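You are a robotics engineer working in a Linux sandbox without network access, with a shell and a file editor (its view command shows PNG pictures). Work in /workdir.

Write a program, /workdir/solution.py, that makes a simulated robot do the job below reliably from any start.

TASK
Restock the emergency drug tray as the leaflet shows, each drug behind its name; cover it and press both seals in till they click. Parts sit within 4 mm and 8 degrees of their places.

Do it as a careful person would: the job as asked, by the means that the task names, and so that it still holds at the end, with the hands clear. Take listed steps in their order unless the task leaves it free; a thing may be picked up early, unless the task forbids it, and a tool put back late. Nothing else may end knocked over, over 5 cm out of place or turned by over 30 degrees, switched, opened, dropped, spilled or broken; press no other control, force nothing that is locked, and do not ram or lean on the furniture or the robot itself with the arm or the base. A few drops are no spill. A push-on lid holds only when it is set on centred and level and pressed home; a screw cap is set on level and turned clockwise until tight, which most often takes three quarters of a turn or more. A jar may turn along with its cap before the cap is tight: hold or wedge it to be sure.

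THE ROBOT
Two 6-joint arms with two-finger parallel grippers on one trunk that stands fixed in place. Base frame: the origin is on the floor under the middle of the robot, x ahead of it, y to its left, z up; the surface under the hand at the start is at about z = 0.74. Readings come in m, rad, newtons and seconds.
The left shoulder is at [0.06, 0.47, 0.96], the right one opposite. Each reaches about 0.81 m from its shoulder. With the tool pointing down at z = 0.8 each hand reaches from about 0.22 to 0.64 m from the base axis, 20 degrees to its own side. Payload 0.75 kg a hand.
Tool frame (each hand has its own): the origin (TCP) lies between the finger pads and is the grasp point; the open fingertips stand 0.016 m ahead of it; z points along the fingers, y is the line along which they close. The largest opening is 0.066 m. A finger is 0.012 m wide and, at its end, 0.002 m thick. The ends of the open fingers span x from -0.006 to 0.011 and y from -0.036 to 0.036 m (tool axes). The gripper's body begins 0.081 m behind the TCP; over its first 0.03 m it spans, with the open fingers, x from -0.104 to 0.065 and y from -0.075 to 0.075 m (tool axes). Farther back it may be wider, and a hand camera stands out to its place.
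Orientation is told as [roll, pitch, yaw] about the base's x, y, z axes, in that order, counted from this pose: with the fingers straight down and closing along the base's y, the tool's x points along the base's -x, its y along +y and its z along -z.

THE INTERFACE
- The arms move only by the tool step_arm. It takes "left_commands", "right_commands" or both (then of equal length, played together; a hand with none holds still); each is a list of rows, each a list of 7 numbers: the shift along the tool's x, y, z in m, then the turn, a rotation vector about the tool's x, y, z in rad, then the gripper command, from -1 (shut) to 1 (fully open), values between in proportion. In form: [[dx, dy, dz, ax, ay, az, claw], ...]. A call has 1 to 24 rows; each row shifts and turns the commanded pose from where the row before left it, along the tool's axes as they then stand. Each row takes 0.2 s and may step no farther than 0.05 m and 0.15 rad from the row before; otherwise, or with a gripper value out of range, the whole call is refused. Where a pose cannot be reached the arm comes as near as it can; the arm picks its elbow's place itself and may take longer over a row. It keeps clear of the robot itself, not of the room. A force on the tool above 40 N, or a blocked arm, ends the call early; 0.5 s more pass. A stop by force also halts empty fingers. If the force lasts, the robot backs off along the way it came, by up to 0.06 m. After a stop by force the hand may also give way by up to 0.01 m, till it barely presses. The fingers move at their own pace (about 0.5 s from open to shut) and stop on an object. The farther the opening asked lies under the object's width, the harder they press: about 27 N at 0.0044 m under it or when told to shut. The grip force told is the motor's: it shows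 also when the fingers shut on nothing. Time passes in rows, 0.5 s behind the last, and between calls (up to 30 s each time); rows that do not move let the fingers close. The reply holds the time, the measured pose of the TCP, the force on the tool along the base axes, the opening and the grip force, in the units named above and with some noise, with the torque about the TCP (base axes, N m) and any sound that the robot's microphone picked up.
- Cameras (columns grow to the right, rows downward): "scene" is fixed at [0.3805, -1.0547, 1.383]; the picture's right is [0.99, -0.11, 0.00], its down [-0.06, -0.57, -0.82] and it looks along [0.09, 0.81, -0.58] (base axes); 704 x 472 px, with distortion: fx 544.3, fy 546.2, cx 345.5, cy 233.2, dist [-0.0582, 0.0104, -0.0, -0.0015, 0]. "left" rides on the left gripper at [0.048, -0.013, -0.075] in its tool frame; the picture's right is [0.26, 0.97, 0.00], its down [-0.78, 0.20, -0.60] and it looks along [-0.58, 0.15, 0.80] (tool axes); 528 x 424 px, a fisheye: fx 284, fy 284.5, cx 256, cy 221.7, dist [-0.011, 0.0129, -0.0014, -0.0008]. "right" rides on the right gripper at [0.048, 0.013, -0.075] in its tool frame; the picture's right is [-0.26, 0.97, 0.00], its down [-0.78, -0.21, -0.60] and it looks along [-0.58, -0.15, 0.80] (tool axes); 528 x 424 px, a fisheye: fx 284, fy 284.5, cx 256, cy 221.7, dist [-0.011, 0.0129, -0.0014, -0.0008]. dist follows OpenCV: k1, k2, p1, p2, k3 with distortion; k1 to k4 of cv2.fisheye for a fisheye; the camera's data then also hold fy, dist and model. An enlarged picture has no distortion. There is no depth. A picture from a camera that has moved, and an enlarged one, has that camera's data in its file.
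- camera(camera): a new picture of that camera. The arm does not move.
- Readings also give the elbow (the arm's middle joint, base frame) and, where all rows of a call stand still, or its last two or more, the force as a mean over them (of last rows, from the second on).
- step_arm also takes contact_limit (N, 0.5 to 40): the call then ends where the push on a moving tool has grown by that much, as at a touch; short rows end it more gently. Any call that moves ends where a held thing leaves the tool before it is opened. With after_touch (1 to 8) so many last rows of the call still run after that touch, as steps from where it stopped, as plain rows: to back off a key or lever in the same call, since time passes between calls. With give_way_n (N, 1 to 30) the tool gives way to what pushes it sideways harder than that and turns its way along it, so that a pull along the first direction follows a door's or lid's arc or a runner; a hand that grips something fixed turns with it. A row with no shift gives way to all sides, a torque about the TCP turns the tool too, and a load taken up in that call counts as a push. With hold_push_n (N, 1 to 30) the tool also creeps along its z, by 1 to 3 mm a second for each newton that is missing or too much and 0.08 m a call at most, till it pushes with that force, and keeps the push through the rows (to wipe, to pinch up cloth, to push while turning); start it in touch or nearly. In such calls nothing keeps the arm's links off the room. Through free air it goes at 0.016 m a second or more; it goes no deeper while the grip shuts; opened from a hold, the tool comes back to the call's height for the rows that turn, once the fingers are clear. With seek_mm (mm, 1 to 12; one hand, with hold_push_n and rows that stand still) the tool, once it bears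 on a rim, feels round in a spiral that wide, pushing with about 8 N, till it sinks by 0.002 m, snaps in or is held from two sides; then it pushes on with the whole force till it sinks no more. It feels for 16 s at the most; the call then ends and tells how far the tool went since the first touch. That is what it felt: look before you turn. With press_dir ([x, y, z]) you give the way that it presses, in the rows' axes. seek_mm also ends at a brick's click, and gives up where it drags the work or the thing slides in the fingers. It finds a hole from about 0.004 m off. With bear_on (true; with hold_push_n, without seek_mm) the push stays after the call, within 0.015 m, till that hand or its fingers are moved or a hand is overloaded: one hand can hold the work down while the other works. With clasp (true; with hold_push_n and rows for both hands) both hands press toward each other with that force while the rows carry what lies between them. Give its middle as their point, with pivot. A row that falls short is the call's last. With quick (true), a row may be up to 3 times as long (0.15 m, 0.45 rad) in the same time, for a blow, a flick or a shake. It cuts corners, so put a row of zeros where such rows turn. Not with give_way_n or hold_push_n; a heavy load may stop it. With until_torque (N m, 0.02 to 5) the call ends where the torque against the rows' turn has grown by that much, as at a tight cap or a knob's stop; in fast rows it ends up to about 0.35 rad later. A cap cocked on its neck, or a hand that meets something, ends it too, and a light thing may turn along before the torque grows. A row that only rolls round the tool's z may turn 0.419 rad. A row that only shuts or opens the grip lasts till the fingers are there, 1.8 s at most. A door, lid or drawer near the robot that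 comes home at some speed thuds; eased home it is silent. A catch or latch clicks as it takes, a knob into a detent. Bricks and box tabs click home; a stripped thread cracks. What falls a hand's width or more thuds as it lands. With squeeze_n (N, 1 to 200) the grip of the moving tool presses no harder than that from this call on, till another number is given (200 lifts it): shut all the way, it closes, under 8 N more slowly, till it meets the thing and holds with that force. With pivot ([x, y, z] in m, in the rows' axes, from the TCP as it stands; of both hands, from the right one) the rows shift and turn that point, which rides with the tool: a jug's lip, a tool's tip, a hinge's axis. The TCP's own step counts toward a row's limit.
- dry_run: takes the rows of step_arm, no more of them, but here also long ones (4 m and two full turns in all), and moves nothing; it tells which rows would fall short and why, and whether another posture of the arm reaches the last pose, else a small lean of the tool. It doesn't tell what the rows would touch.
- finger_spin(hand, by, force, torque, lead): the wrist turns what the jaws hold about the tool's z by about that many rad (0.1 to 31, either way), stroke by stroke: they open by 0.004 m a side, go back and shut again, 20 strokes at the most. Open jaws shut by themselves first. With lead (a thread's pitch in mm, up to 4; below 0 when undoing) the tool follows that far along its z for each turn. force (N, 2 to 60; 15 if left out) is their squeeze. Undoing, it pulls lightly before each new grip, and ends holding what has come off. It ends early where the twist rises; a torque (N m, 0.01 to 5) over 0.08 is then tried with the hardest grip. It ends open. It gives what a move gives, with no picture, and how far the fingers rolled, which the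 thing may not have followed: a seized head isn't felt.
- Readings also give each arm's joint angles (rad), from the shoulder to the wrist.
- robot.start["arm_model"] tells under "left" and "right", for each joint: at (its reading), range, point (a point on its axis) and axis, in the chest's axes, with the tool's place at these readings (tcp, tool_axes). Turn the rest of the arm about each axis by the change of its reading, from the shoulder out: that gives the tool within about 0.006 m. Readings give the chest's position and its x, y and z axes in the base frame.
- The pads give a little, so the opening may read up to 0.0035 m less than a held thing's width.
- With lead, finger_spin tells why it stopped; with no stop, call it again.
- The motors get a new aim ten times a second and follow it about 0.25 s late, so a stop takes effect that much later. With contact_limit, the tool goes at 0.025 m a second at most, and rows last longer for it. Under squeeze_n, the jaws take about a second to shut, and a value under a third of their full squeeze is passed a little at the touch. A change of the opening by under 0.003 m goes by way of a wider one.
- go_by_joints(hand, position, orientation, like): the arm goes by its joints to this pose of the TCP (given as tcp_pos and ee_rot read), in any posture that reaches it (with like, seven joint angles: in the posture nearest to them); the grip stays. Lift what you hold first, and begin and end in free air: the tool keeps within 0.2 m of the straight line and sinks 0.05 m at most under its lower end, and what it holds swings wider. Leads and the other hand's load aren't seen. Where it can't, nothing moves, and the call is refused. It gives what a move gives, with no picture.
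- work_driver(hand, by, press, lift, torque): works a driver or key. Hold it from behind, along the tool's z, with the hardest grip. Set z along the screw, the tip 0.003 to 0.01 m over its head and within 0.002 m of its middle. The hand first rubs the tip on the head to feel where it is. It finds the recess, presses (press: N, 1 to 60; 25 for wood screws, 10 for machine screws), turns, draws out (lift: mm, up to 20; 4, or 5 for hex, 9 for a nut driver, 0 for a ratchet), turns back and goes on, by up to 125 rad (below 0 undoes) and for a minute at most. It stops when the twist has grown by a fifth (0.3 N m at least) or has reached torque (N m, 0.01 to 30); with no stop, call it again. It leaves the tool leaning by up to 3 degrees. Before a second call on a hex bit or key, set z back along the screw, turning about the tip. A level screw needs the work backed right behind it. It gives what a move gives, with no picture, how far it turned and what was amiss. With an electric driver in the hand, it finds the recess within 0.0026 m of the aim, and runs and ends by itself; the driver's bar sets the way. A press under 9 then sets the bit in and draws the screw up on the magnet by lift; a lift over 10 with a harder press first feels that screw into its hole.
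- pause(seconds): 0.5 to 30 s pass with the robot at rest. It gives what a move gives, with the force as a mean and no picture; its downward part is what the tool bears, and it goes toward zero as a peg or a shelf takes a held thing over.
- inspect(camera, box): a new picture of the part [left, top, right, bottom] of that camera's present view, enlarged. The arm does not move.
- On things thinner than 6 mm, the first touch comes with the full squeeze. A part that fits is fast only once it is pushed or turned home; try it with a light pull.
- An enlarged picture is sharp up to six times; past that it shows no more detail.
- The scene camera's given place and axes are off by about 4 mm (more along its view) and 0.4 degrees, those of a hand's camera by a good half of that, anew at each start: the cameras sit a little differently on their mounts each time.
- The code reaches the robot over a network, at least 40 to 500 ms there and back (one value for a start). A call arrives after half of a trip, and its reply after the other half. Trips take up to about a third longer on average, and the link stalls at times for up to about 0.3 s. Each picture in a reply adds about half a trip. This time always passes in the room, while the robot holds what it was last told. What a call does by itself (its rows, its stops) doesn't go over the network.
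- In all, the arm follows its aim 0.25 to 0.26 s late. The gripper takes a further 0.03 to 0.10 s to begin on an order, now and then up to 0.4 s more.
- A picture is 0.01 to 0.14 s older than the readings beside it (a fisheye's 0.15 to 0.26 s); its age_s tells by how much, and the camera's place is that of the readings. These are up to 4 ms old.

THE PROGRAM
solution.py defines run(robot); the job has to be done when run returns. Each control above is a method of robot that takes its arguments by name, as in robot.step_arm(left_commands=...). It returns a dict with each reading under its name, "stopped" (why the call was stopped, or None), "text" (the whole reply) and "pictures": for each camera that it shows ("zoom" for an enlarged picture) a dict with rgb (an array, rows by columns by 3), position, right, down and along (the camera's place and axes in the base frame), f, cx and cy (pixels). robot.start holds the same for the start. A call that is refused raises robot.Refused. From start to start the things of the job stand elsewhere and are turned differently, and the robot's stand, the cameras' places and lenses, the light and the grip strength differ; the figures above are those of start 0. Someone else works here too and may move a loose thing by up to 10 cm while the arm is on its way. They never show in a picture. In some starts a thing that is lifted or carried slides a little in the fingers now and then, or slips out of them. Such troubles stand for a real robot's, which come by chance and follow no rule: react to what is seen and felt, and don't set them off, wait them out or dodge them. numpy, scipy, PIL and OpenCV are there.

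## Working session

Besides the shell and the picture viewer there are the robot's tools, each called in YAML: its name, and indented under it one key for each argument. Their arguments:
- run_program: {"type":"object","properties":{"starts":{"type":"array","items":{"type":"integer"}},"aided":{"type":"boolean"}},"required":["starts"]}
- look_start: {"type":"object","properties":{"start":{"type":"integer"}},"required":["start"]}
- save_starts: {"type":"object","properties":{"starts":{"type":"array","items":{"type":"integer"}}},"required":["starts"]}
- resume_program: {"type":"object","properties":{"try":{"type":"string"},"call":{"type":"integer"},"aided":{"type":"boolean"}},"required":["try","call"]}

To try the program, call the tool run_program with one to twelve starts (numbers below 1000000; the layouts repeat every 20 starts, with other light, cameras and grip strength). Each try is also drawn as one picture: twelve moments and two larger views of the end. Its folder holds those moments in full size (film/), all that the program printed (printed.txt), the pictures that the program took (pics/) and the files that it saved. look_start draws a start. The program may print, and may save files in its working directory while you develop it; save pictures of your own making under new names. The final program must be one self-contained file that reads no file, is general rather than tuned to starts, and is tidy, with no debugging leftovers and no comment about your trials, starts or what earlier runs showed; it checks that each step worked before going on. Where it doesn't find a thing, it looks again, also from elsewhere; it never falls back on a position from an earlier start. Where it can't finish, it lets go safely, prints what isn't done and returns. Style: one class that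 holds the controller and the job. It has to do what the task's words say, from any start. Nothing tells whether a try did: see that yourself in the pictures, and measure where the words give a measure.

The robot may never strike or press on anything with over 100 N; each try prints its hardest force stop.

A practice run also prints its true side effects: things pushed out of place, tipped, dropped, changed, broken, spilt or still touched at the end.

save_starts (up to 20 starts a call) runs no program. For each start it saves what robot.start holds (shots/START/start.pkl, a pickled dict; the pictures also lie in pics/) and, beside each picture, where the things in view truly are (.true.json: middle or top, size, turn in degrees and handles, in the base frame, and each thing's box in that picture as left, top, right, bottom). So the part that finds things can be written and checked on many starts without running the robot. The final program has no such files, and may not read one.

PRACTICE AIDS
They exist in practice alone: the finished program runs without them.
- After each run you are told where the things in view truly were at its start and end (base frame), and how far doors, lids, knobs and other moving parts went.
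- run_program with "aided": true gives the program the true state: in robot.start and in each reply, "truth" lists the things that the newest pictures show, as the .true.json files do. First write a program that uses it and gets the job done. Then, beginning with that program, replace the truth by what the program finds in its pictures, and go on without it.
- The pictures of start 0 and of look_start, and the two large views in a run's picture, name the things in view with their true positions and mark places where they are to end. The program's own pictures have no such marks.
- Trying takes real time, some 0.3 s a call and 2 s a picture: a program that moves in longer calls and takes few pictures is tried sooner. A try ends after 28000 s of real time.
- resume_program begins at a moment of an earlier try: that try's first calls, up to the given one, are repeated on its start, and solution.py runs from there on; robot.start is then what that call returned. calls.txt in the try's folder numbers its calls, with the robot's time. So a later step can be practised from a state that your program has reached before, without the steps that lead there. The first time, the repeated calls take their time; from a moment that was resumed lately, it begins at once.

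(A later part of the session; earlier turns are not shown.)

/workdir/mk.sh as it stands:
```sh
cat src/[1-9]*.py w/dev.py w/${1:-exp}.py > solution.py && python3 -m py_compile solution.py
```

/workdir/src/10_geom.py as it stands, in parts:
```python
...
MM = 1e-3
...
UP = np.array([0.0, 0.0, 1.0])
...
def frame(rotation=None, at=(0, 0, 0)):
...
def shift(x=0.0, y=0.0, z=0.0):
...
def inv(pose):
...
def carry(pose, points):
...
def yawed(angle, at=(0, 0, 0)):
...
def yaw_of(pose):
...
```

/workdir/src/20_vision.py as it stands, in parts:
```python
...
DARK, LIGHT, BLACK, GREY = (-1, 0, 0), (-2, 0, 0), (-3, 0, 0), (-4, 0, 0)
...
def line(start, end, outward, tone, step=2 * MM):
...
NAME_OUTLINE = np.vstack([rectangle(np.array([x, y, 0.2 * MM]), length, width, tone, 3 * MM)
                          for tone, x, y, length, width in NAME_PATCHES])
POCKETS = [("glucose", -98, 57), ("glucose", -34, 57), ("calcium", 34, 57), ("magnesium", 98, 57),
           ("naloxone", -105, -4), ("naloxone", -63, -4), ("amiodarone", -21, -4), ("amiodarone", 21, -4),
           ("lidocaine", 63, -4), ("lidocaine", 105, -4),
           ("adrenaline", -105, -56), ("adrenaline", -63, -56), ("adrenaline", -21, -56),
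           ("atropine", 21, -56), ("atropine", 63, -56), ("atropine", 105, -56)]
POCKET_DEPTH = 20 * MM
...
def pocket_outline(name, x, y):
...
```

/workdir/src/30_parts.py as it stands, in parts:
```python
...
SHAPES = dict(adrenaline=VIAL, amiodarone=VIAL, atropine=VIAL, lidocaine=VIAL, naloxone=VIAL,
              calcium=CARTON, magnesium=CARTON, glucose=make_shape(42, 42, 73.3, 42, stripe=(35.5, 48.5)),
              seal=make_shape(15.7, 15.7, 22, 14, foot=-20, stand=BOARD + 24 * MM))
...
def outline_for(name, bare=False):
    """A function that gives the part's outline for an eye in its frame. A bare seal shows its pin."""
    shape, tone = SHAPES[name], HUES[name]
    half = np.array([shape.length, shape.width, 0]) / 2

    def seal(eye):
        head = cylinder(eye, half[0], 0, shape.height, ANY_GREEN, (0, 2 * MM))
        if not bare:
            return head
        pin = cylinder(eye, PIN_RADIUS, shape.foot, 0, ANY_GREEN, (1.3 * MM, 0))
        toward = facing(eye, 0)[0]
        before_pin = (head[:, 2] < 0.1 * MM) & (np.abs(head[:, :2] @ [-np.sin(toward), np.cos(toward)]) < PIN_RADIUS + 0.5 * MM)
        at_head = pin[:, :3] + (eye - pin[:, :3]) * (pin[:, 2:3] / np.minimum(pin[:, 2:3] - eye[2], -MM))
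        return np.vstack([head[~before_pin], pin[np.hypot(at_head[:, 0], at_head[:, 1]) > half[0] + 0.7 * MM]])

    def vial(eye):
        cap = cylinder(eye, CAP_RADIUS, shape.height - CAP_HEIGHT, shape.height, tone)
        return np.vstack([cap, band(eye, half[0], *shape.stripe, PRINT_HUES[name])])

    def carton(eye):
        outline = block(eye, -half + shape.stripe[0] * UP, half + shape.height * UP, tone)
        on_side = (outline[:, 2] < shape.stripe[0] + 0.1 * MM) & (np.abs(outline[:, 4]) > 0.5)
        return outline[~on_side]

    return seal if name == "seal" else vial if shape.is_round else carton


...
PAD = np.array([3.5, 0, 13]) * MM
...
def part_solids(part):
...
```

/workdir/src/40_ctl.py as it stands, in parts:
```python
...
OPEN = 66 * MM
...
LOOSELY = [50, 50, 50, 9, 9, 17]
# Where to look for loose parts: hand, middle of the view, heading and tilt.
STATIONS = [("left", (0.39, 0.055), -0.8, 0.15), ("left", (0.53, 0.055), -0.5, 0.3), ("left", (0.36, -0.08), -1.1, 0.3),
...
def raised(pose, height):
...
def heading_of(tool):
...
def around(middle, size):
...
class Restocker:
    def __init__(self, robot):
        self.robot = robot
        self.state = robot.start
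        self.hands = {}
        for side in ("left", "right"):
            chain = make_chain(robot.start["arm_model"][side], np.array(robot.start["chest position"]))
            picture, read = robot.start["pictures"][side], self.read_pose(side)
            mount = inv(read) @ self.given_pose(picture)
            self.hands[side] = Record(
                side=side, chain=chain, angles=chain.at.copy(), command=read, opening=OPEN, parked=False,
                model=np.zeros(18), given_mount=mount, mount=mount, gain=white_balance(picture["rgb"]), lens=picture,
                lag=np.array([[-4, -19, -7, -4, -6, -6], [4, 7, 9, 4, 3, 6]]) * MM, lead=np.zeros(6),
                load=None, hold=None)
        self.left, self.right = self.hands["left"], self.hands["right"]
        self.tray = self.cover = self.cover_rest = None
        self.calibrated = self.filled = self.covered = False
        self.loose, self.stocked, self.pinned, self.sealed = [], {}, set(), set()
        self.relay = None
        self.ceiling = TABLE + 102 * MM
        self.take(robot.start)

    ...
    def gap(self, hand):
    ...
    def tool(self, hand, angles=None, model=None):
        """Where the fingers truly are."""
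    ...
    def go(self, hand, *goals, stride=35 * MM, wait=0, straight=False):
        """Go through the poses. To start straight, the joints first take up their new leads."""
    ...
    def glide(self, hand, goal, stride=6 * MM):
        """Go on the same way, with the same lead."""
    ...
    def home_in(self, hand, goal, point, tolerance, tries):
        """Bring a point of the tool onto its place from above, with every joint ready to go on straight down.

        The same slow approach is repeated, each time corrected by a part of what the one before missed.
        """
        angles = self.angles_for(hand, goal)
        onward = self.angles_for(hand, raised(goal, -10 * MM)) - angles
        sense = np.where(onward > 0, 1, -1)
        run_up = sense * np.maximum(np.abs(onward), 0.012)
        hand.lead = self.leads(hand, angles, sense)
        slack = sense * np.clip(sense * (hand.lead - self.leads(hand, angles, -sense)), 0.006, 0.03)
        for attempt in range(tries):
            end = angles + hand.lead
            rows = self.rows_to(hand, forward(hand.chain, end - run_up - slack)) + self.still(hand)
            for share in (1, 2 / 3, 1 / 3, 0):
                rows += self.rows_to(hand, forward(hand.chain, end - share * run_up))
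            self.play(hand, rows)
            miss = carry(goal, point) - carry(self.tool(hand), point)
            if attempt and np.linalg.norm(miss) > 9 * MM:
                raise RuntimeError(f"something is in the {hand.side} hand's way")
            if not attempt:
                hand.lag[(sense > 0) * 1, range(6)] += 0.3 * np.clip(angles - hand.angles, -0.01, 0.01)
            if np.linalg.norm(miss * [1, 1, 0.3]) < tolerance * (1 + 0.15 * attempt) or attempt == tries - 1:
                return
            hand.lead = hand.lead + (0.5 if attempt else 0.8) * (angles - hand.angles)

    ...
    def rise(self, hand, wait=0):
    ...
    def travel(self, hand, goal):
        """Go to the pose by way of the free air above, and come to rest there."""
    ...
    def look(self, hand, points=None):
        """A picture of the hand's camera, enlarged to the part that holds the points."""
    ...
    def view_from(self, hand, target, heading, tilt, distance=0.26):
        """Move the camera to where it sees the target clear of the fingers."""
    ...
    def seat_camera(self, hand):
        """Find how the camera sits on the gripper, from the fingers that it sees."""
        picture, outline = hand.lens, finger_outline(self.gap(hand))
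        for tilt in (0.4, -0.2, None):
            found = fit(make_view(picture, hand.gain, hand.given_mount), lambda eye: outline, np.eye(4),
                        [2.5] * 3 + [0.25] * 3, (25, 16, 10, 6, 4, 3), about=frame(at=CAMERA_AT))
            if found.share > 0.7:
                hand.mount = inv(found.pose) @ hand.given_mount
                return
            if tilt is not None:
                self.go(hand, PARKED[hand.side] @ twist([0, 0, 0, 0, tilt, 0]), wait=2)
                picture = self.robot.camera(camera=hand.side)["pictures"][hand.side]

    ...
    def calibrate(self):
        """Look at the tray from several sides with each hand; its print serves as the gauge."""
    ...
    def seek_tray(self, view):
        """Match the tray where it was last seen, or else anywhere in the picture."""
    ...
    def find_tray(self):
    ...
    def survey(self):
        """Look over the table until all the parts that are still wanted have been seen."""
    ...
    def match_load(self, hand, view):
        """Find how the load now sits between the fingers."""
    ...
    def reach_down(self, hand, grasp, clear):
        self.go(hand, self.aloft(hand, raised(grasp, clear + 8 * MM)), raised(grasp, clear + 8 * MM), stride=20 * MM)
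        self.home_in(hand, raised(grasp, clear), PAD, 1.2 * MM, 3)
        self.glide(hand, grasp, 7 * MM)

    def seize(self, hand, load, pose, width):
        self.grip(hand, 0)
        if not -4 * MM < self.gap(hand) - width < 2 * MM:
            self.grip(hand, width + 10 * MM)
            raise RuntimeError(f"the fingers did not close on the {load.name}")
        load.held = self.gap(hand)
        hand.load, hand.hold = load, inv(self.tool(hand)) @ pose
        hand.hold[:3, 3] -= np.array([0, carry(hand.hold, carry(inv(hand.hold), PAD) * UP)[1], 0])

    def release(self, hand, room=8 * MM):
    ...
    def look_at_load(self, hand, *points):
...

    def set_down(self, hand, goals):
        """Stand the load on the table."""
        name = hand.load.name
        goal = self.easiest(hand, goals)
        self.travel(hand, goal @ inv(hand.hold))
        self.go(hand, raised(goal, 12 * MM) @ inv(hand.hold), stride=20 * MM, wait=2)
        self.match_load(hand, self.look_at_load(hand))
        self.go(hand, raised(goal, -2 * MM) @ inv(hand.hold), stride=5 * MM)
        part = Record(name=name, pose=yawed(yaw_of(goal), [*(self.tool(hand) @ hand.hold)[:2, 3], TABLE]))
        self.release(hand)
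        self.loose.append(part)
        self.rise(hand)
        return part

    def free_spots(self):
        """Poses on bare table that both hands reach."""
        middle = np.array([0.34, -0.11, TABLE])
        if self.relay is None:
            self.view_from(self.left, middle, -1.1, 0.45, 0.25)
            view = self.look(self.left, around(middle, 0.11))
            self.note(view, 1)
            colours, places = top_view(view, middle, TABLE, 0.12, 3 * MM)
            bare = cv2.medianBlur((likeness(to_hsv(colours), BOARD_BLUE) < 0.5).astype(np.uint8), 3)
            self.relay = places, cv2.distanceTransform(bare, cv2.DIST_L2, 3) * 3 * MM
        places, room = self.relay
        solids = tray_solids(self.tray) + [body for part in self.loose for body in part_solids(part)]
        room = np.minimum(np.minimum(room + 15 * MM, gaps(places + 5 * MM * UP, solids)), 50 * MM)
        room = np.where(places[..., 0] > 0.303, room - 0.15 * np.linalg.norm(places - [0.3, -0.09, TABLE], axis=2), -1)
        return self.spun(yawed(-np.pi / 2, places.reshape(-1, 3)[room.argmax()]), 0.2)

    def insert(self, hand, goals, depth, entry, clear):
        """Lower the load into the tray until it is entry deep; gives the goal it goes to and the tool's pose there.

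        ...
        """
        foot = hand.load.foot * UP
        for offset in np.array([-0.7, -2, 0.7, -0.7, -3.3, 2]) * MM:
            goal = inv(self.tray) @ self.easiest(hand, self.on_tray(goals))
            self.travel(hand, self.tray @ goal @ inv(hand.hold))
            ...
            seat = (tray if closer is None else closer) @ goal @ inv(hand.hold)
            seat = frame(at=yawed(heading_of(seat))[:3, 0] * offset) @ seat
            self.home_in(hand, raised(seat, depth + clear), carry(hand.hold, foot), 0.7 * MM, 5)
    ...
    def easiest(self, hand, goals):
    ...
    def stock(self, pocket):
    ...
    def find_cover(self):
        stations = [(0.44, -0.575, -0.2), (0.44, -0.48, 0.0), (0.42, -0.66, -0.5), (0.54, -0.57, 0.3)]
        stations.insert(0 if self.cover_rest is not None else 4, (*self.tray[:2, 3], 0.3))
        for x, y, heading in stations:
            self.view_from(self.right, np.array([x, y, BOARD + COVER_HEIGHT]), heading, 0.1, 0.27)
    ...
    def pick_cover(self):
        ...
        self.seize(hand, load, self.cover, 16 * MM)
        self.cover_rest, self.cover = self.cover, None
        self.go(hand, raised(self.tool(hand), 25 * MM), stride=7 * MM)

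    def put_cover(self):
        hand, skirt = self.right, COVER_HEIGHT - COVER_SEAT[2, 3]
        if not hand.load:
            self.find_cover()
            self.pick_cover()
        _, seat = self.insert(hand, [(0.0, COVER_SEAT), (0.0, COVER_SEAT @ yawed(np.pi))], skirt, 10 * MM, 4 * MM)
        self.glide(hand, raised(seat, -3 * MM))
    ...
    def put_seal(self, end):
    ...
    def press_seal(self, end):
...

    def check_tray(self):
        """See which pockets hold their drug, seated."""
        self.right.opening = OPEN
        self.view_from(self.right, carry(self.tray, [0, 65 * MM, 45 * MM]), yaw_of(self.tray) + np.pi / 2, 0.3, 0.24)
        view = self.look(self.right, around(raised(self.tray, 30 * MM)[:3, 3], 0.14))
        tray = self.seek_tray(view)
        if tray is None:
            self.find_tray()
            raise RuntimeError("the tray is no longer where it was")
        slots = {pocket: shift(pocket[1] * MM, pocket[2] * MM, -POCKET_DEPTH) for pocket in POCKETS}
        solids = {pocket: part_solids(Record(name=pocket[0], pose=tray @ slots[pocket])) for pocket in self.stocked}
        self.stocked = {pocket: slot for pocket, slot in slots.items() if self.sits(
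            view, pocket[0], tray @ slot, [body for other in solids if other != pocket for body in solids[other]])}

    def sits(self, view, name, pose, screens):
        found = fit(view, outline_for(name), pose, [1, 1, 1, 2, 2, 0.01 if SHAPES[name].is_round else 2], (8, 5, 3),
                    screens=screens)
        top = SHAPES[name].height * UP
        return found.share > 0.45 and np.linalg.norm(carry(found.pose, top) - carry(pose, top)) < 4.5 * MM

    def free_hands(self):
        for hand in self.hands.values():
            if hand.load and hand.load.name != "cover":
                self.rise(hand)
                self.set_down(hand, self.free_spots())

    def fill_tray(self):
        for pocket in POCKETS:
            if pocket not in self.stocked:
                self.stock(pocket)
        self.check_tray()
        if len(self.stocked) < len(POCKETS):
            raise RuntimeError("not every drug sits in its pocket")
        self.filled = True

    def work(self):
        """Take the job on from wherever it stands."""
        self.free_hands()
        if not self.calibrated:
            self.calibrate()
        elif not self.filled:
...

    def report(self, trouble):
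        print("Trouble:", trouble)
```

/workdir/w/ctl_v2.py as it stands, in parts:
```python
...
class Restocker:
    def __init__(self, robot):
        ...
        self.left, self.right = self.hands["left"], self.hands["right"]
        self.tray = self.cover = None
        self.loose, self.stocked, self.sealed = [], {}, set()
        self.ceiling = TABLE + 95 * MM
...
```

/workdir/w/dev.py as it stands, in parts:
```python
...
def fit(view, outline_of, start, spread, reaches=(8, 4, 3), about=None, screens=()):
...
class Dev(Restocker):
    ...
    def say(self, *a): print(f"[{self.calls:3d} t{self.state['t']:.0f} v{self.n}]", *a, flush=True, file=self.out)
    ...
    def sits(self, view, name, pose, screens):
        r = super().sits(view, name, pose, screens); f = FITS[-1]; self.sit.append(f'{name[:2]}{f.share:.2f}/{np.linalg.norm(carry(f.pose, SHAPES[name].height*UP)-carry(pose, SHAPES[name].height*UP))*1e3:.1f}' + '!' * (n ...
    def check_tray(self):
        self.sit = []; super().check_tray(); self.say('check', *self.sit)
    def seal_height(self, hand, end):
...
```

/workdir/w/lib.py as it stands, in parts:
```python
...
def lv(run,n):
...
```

View /workdir/w/a.png

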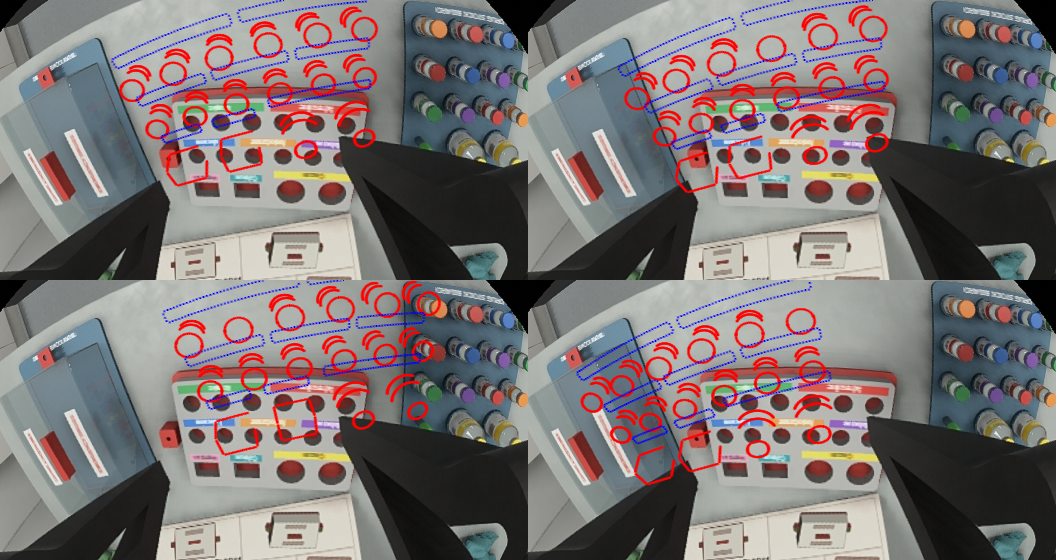

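```bash
cd /workdir; python3 - <<'E'
s=open('src/30_parts.py').read()
s=s.replace('''    """A function that gives the part's outline for an eye in its frame. A bare seal shows its pin."""''','''    """A function that gives the part's outline for an eye in its frame. A bare part shows its foot too."""''')
s=s.replace('''        return outline[~on_side]
''','''        if not bare:
            return outline[~on_side]
        x, y = half[0], half[1] * np.sign(eye[1])
        foot = line([MM - x, y, 0], [x - MM, y, 0], [0, np.sign(y), -1], LIGHT, 1.5 * MM)
        sides = [line([side * x, y, MM], [side * x, y, 36 * MM], [side, 0, 0], GREY, 1.5 * MM) for side in (-1, 1)]
        return np.vstack([outline[~on_side], foot, *sides])
''')
open('src/30_parts.py','w').write(s)

s=open('src/40_ctl.py').read()
def rep(a,b):
    global s
    assert s.count(a)==1,(s.count(a),a)
    s=s.replace(a,b)
rep("            if found.share > 0.7:\n                hand.mount","            if found.share > 0.7 and found.strain < 4:\n                hand.mount")
rep('''            if attempt and np.linalg.norm(miss) > 9 * MM:
                raise''','''            if attempt and np.linalg.norm(miss) > (14 * MM if attempt < tries - 1 else 7 * MM):
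                raise''')
rep("self.home_in(hand, raised(grasp, clear), PAD, 1.2 * MM, 3)","self.home_in(hand, raised(grasp, clear), PAD, 1.2 * MM, 4)")
rep("        for offset in np.array([-0.7, -2, 0.7, -0.7, -3.3, 2]) * MM:\n","        for offset in OFFSETS:\n")
rep("frame(at=yawed(heading_of(seat))[:3, 0] * offset) @ seat","frame(at=carry(yawed(heading_of(seat)), offset)) @ seat")
rep("# Where to look for loose parts","""# Where to aim beside a mouth, one try after the other: along the hand's heading and to its left.
OFFSETS = np.array([[-0.6, 0, 0], [-1.8, 0, 0], [0.4, -0.6, 0], [-0.7, 0.8, 0], [-1.2, -1, 0], [-3, 0, 0], [1.6, 0, 0]]) * MM
# Where to look for loose parts""")
rep("        load.held = self.gap(hand)\n","        load.held, load.origin = self.gap(hand), pose\n")
a=s.index("    def set_down(self"); b=s.index("    def free_spots")
s=s[:a]+'''    def set_down(self, hand, goals):
        """Leave the load at one of the goals, outside the tray."""
        load, goal = hand.load, self.easiest(hand, goals)
        clear = 24 * MM if load.name == "seal" else 12 * MM
        self.travel(hand, goal @ inv(hand.hold))
        self.go(hand, raised(goal, clear) @ inv(hand.hold), stride=20 * MM, wait=2)
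        self.match_load(hand, self.look_at_load(hand))
        if load.name == "seal":
            self.home_in(hand, raised(goal, clear) @ inv(hand.hold), carry(hand.hold, load.foot * UP), 0.7 * MM, 5)
            self.glide(hand, goal @ inv(hand.hold))
        else:
            self.go(hand, raised(goal, -2 * MM) @ inv(hand.hold), stride=5 * MM)
        pose = frame(goal[:3, :3], [*(self.tool(hand) @ hand.hold)[:2, 3], goal[2, 3]])
        self.release(hand)
        if load.name == "cover":
            self.cover = pose
        else:
            self.loose.append(Record(name=load.name, pose=pose))
        self.rise(hand)

'''+s[b:]
rep('''        if not hand.load:
            self.find_cover()
            self.pick_cover()
''','''        self.find_cover()
        self.pick_cover()
''')
rep('''        stations.insert(0 if self.cover_rest is not None else 4, (*self.tray[:2, 3], 0.3))
''','''        stations.insert(0 if self.cover is None else 4, (*self.tray[:2, 3], 0.3))
''')
s=s.replace('''        stations.insert(0 if self.cover is None else 4, (*self.tray[:2, 3], 0.3))
''','''        stations.insert(4 if self.cover is None else 0, (*(self.tray if self.cover is None else self.cover)[:2, 3], 0.3))
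''')
rep("        self.cover_rest, self.cover = self.cover, None\n","        self.cover = None\n")
rep("self.tray = self.cover = self.cover_rest = None","self.tray = self.cover = None")
a=s.index("    def check_tray(self")
s=s[:a]+'''    def check_tray(self):
        """See which pockets hold their drug, seated; those that should but do not seem to get further looks."""
        slots = {pocket: shift(pocket[1] * MM, pocket[2] * MM, -POCKET_DEPTH) for pocket in POCKETS}
        self.right.opening, seated = OPEN, set()
        for x, y, distance in ((-55, 10, 0.27), (45, 0, 0.27), (-10, 20, 0.31)):
            target = carry(self.tray, np.array([x, y, 32]) * MM)
            self.view_from(self.right, target, yaw_of(self.tray) + np.pi / 2, 0.4, distance)
            view = self.look(self.right, around(raised(self.tray, 30 * MM)[:3, 3], 0.13))
            tray = self.seek_tray(view)
            if tray is None:
                self.find_tray()
                continue
            solids = {pocket: part_solids(Record(name=pocket[0], pose=tray @ slots[pocket])) for pocket in self.stocked}
            seated |= {pocket for pocket in POCKETS if self.sits(
                view, pocket[0], tray @ slots[pocket], [solids[other][0] for other in solids if other != pocket])}
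            if seated >= set(self.stocked):
                break
        self.stocked = {pocket: slots[pocket] for pocket in seated}

    @staticmethod
    def sits(view, name, pose, screens):
        found = fit(view, outline_for(name), pose, [1.5, 1.5, 1, 1, 1, 0.01 if SHAPES[name].is_round else 2], (8, 5, 3),
                    screens=screens)
        top = SHAPES[name].height * UP
        return found.count > 24 and found.share > 0.45 and np.linalg.norm(carry(found.pose, top) - carry(pose, top)) < 5 * MM

    def free_hands(self):
        """Stand drugs on the table; put a seal or the cover back where it was taken from."""
        for hand in self.hands.values():
            if hand.load:
                self.rise(hand)
                goes_back = hand.load.name in ("seal", "cover")
                self.set_down(hand, [(0.0, hand.load.origin)] if goes_back else self.free_spots())

    def fill_tray(self):
        for pocket in POCKETS:
            if pocket not in self.stocked:
                self.stock(pocket)
        self.check_tray()
        if len(self.stocked) < len(POCKETS):
            raise RuntimeError("not every drug sits in its pocket")
        self.filled = True

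    def work(self):
        """Take the job on from wherever it stands."""
        self.free_hands()
        if not self.calibrated:
            self.calibrate()
        elif not self.filled:
            self.check_tray()
        if not self.filled:
            self.survey()
            self.fill_tray()
        if not self.covered:
            self.put_cover()
        if len(self.pinned) < 2:
            self.survey()
        for end in (-1, 1):
            if end not in self.pinned:
                self.put_seal(end)
            if end not in self.sealed:
                self.press_seal(end)

    def undone(self):
        return ([f"{pocket[0]} into its pocket" for pocket in POCKETS if pocket not in self.stocked]
                + ["the cover onto the tray"] * (not self.covered) + ["a seal into its lug"] * (2 - len(self.sealed)))

    def succeeds(self, step, *arguments):
        try:
            step(*arguments)
            return True
        except (RuntimeError, self.robot.Refused) as trouble:
            self.report(trouble)
            return False

    def report(self, trouble):
        print("Trouble:", trouble)

    def run(self):
        """Work on after a trouble for as long as the job still gets further; then clear the hands."""
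        fewest, failures = len(self.undone()), 0
        while failures < 4 and not self.succeeds(self.work):
            failures = 1 if len(self.undone()) < fewest else failures + 1
            fewest = min(fewest, len(self.undone()))
        self.succeeds(self.free_hands)
        for hand in self.hands.values():
            self.succeeds(self.park, hand)
        print("Not done: " + ", ".join(self.undone()) if self.undone() else "The tray is stocked, covered and sealed.")
'''
open('src/40_ctl.py','w').write(s)
s=open('w/dev.py').read()
s=s.replace("self.sit.append(f'{name[:2]}{f.share:.2f}/{np.linalg.norm(carry(f.pose, SHAPES[name].height*UP)-carry(pose, SHAPES[name].height*UP))*1e3:.1f}' + '!' * (not r)); return r","self.sit.append((f'{name[:2]}{f.count}/{f.share:.2f}/{np.linalg.norm(carry(f.pose, SHAPES[name].height*UP)-carry(pose, SHAPES[name].height*UP))*1e3:.1f}' + '!' * (not r)) if f.count else '-'); return r")
s=s.replace("self.say('check', *self.sit)","self.say('check', len(self.stocked), 'views', len(self.sit)//16); self.say('  sits', *self.sit)")
s=s.replace("def report(self, trouble):\n","def report(self, trouble):\n        print('Trouble:', trouble)\n")
open('w/dev.py','w').write(s)
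E
cat > w/c8.py <<'E'
exec(open('w/lib.py').read()); exec(open('src/40_ctl.py').read())
def test(v,stocked):
    R=[]
    out=np.vstack([NAME_OUTLINE]+[pocket_outline(*p) for p in POCKETS if p not in stocked])
    sl={p:shift(p[1]*MM,p[2]*MM,-POCKET_DEPTH) for p in POCKETS}
    tr=fit(v,lambda e:out,v.tray,LOOSELY,(20,14,9,6,4,3),screens=[part_solids(Record(name=p[0],pose=v.tray@sl[p]))[0] for p in stocked]).pose
    for p in POCKETS:
        P=tr@sl[p]; f=fit(v,outline_for(p[0]),P,[1.5,1.5,1,1,1,.01 if SHAPES[p[0]].is_round else 2],(8,5,3),screens=[part_solids(Record(name=o[0],pose=tr@sl[o]))[0] for o in stocked if o!=p])
        t=SHAPES[p[0]].height*UP; R.append((p[0][:2],f.count,round(f.share,2),round(np.linalg.norm(carry(f.pose,t)-carry(P,t))*1e3,1)))
    return R
for run in (27,28,29,31,32,33):
    for n in range(2,10):
        v=lv(f'017_start{run}',n); print(*[f'{run}/{n} {r}' for r in test(v,{}) if r[1]>14],end='')
    v=lv(f'017_start{run}',{27:69,28:69,29:69,31:71}.get(run,67)); print('\nFULL',*[f'{a}{b}/{c}/{d}' for a,b,c,d in test(v,POCKETS)])
E
python3 w/c8.py; sh mk.sh full
```

```text
27/2 ('ad', 38, np.float64(0.73), np.float64(3.1)) 27/2 ('ad', 40, np.float64(0.8), np.float64(4.0))27/3 ('am', 18, np.float64(0.21), np.float64(4.6)) 27/3 ('ad', 26, np.float64(0.3), np.float64(3.3)) 27/3 ('ad', 26, np.float64(0.31), np.float64(3.2))27/5 ('ad', 21, np.float64(0.29), np.float64(3.1)) 27/5 ('ad', 22, np.float64(0.24), np.float64(2.6))27/6 ('ad', 22, np.float64(0.25), np.float64(4.4)) 27/6 ('ad', 15, np.float64(0.17), np.float64(7.0))
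FULL gl100/0.72/2.5 gl79/0.58/2.4 ca69/1.0/0.9 ma61/0.88/1.7 na40/0.8/4.2 na39/0.78/2.2 am43/0.86/1.0 am51/1.0/1.2 li82/0.8/1.9 li87/0.85/1.4 ad0/0.0/0.0 ad0/0.0/0.0 ad12/0.57/1.5 at32/0.82/1.9 at46/0.92/2.3 at79/0.8/2.2
28/2 ('ad', 35, np.float64(0.7), np.float64(3.5)) 28/2 ('ad', 47, np.float64(0.9), np.float64(3.1))28/3 ('ad', 20, np.float64(0.24), np.float64(3.7)) 28/3 ('ad', 26, np.float64(0.27), np.float64(3.4)) 28/3 ('ad', 26, np.float64(0.25), np.float64(3.2))28/4 ('ad', 24, np.float64(0.29), np.float64(3.7))28/5 ('ad', 25, np.float64(0.32), np.float64(2.9)) 28/5 ('ad', 24, np.float64(0.24), np.float64(2.5))28/7 ('ad', 15, np.float64(0.19), np.float64(3.9))28/8 ('ad', 16, np.float64(0.15), np.float64(4.2))
FULL gl96/0.69/2.4 gl85/0.62/1.9 ca67/0.97/1.2 ma53/0.77/1.5 na80/0.78/2.9 na43/0.86/1.9 am48/0.96/1.4 am51/1.0/1.5 li76/0.74/2.2 li81/0.79/1.3 ad0/0.0/0.0 ad0/0.0/0.0 ad17/0.81/1.0 at28/0.74/1.9 at41/0.82/2.1 at78/0.76/3.6
29/2 ('ad', 24, np.float64(0.48), np.float64(4.9)) 29/2 ('ad', 43, np.float64(0.81), np.float64(2.9))29/3 ('ad', 22, np.float64(0.25), np.float64(3.3))29/5 ('ad', 21, np.float64(0.31), np.float64(3.0)) 29/5 ('ad', 21, np.float64(0.24), np.float64(2.6))29/6 ('ad', 19, np.float64(0.2), np.float64(4.7))29/8 ('ad', 18, np.float64(0.17), np.float64(4.2))29/9 ('ma', 16, np.float64(0.23), np.float64(7.1))
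FULL gl93/0.66/4.3 gl81/0.6/2.6 ca69/1.0/1.2 ma52/0.75/1.0 na68/0.75/3.2 na44/0.88/1.9 am48/0.96/1.3 am51/1.0/1.3 li80/0.78/2.0 li78/0.76/0.7 ad0/0.0/0.0 ad0/0.0/0.0 ad19/0.86/1.7 at34/0.85/2.2 at46/0.92/2.6 at74/0.76/3.0
31/2 ('ad', 28, np.float64(0.55), np.float64(4.2)) 31/2 ('ad', 35, np.float64(0.78), np.float64(2.6))31/3 ('am', 17, np.float64(0.18), np.float64(5.1)) 31/3 ('ad', 18, np.float64(0.21), np.float64(3.3)) 31/3 ('ad', 25, np.float64(0.29), np.float64(3.1))31/5 ('ad', 17, np.float64(0.28), np.float64(3.0)) 31/5 ('ad', 22, np.float64(0.24), np.float64(2.7))
FULL gl96/0.69/3.7 gl97/0.7/2.0 ca67/0.97/1.0 ma53/0.77/2.2 na71/0.8/2.9 na43/0.86/2.2 am49/0.98/1.2 am50/1.0/1.2 li82/0.8/1.9 li93/0.91/1.4 ad0/0.0/0.0 ad0/0.0/0.0 ad17/0.68/1.1 at43/0.86/2.9 at45/0.9/1.8 at80/0.79/2.0
32/2 ('ad', 28, np.float64(0.56), np.float64(4.2)) 32/2 ('ad', 39, np.float64(0.87), np.float64(2.7))32/3 ('ad', 24, np.float64(0.29), np.float64(3.7)) 32/3 ('ad', 27, np.float64(0.28), np.float64(3.4)) 32/3 ('ad', 26, np.float64(0.25), np.float64(3.2))32/4 ('ad', 26, np.float64(0.32), np.float64(3.8))32/5 ('ad', 18, np.float64(0.33), np.float64(3.4)) 32/5 ('ad', 23, np.float64(0.32), np.float64(2.9)) 32/5 ('ad', 23, np.float64(0.23), np.float64(2.6))32/6 ('ad', 15, np.float64(0.21), np.float64(5.7))32/7 ('ad', 22, np.float64(0.29), np.float64(4.3))
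FULL gl117/0.84/3.5 gl93/0.68/2.9 ca69/1.0/0.8 ma54/0.78/0.9 na85/0.83/2.2 na48/0.96/1.2 am50/1.0/0.7 am50/1.0/0.9 li46/0.92/2.0 li77/0.75/1.4 ad0/0.0/0.0 ad0/0.0/0.0 ad17/0.77/0.9 at24/0.71/2.2 at46/0.92/2.8 at75/0.79/3.5
33/2 ('ad', 32, np.float64(0.71), np.float64(2.3)) 33/2 ('ad', 27, np.float64(0.54), np.float64(5.2))33/3 ('am', 16, np.float64(0.21), np.float64(3.6)) 33/3 ('ad', 16, np.float64(0.21), np.float64(3.7)) 33/3 ('ad', 25, np.float64(0.31), np.float64(3.2)) 33/3 ('ad', 26, np.float64(0.31), np.float64(3.1))33/5 ('ad', 19, np.float64(0.32), np.float64(2.9)) 33/5 ('ad', 21, np.float64(0.24), np.float64(2.5))
FULL gl99/0.72/3.4 gl97/0.71/1.9 ca69/1.0/0.9 ma55/0.8/2.0 na40/0.8/3.5 na46/0.92/2.7 am44/0.88/0.8 am47/0.94/1.1 li77/0.75/2.2 li78/0.84/1.3 ad0/0.0/0.0 ad0/0.0/0.0 ad11/0.85/1.4 at19/0.66/1.0 at46/0.92/2.1 at63/0.7/3.4
```

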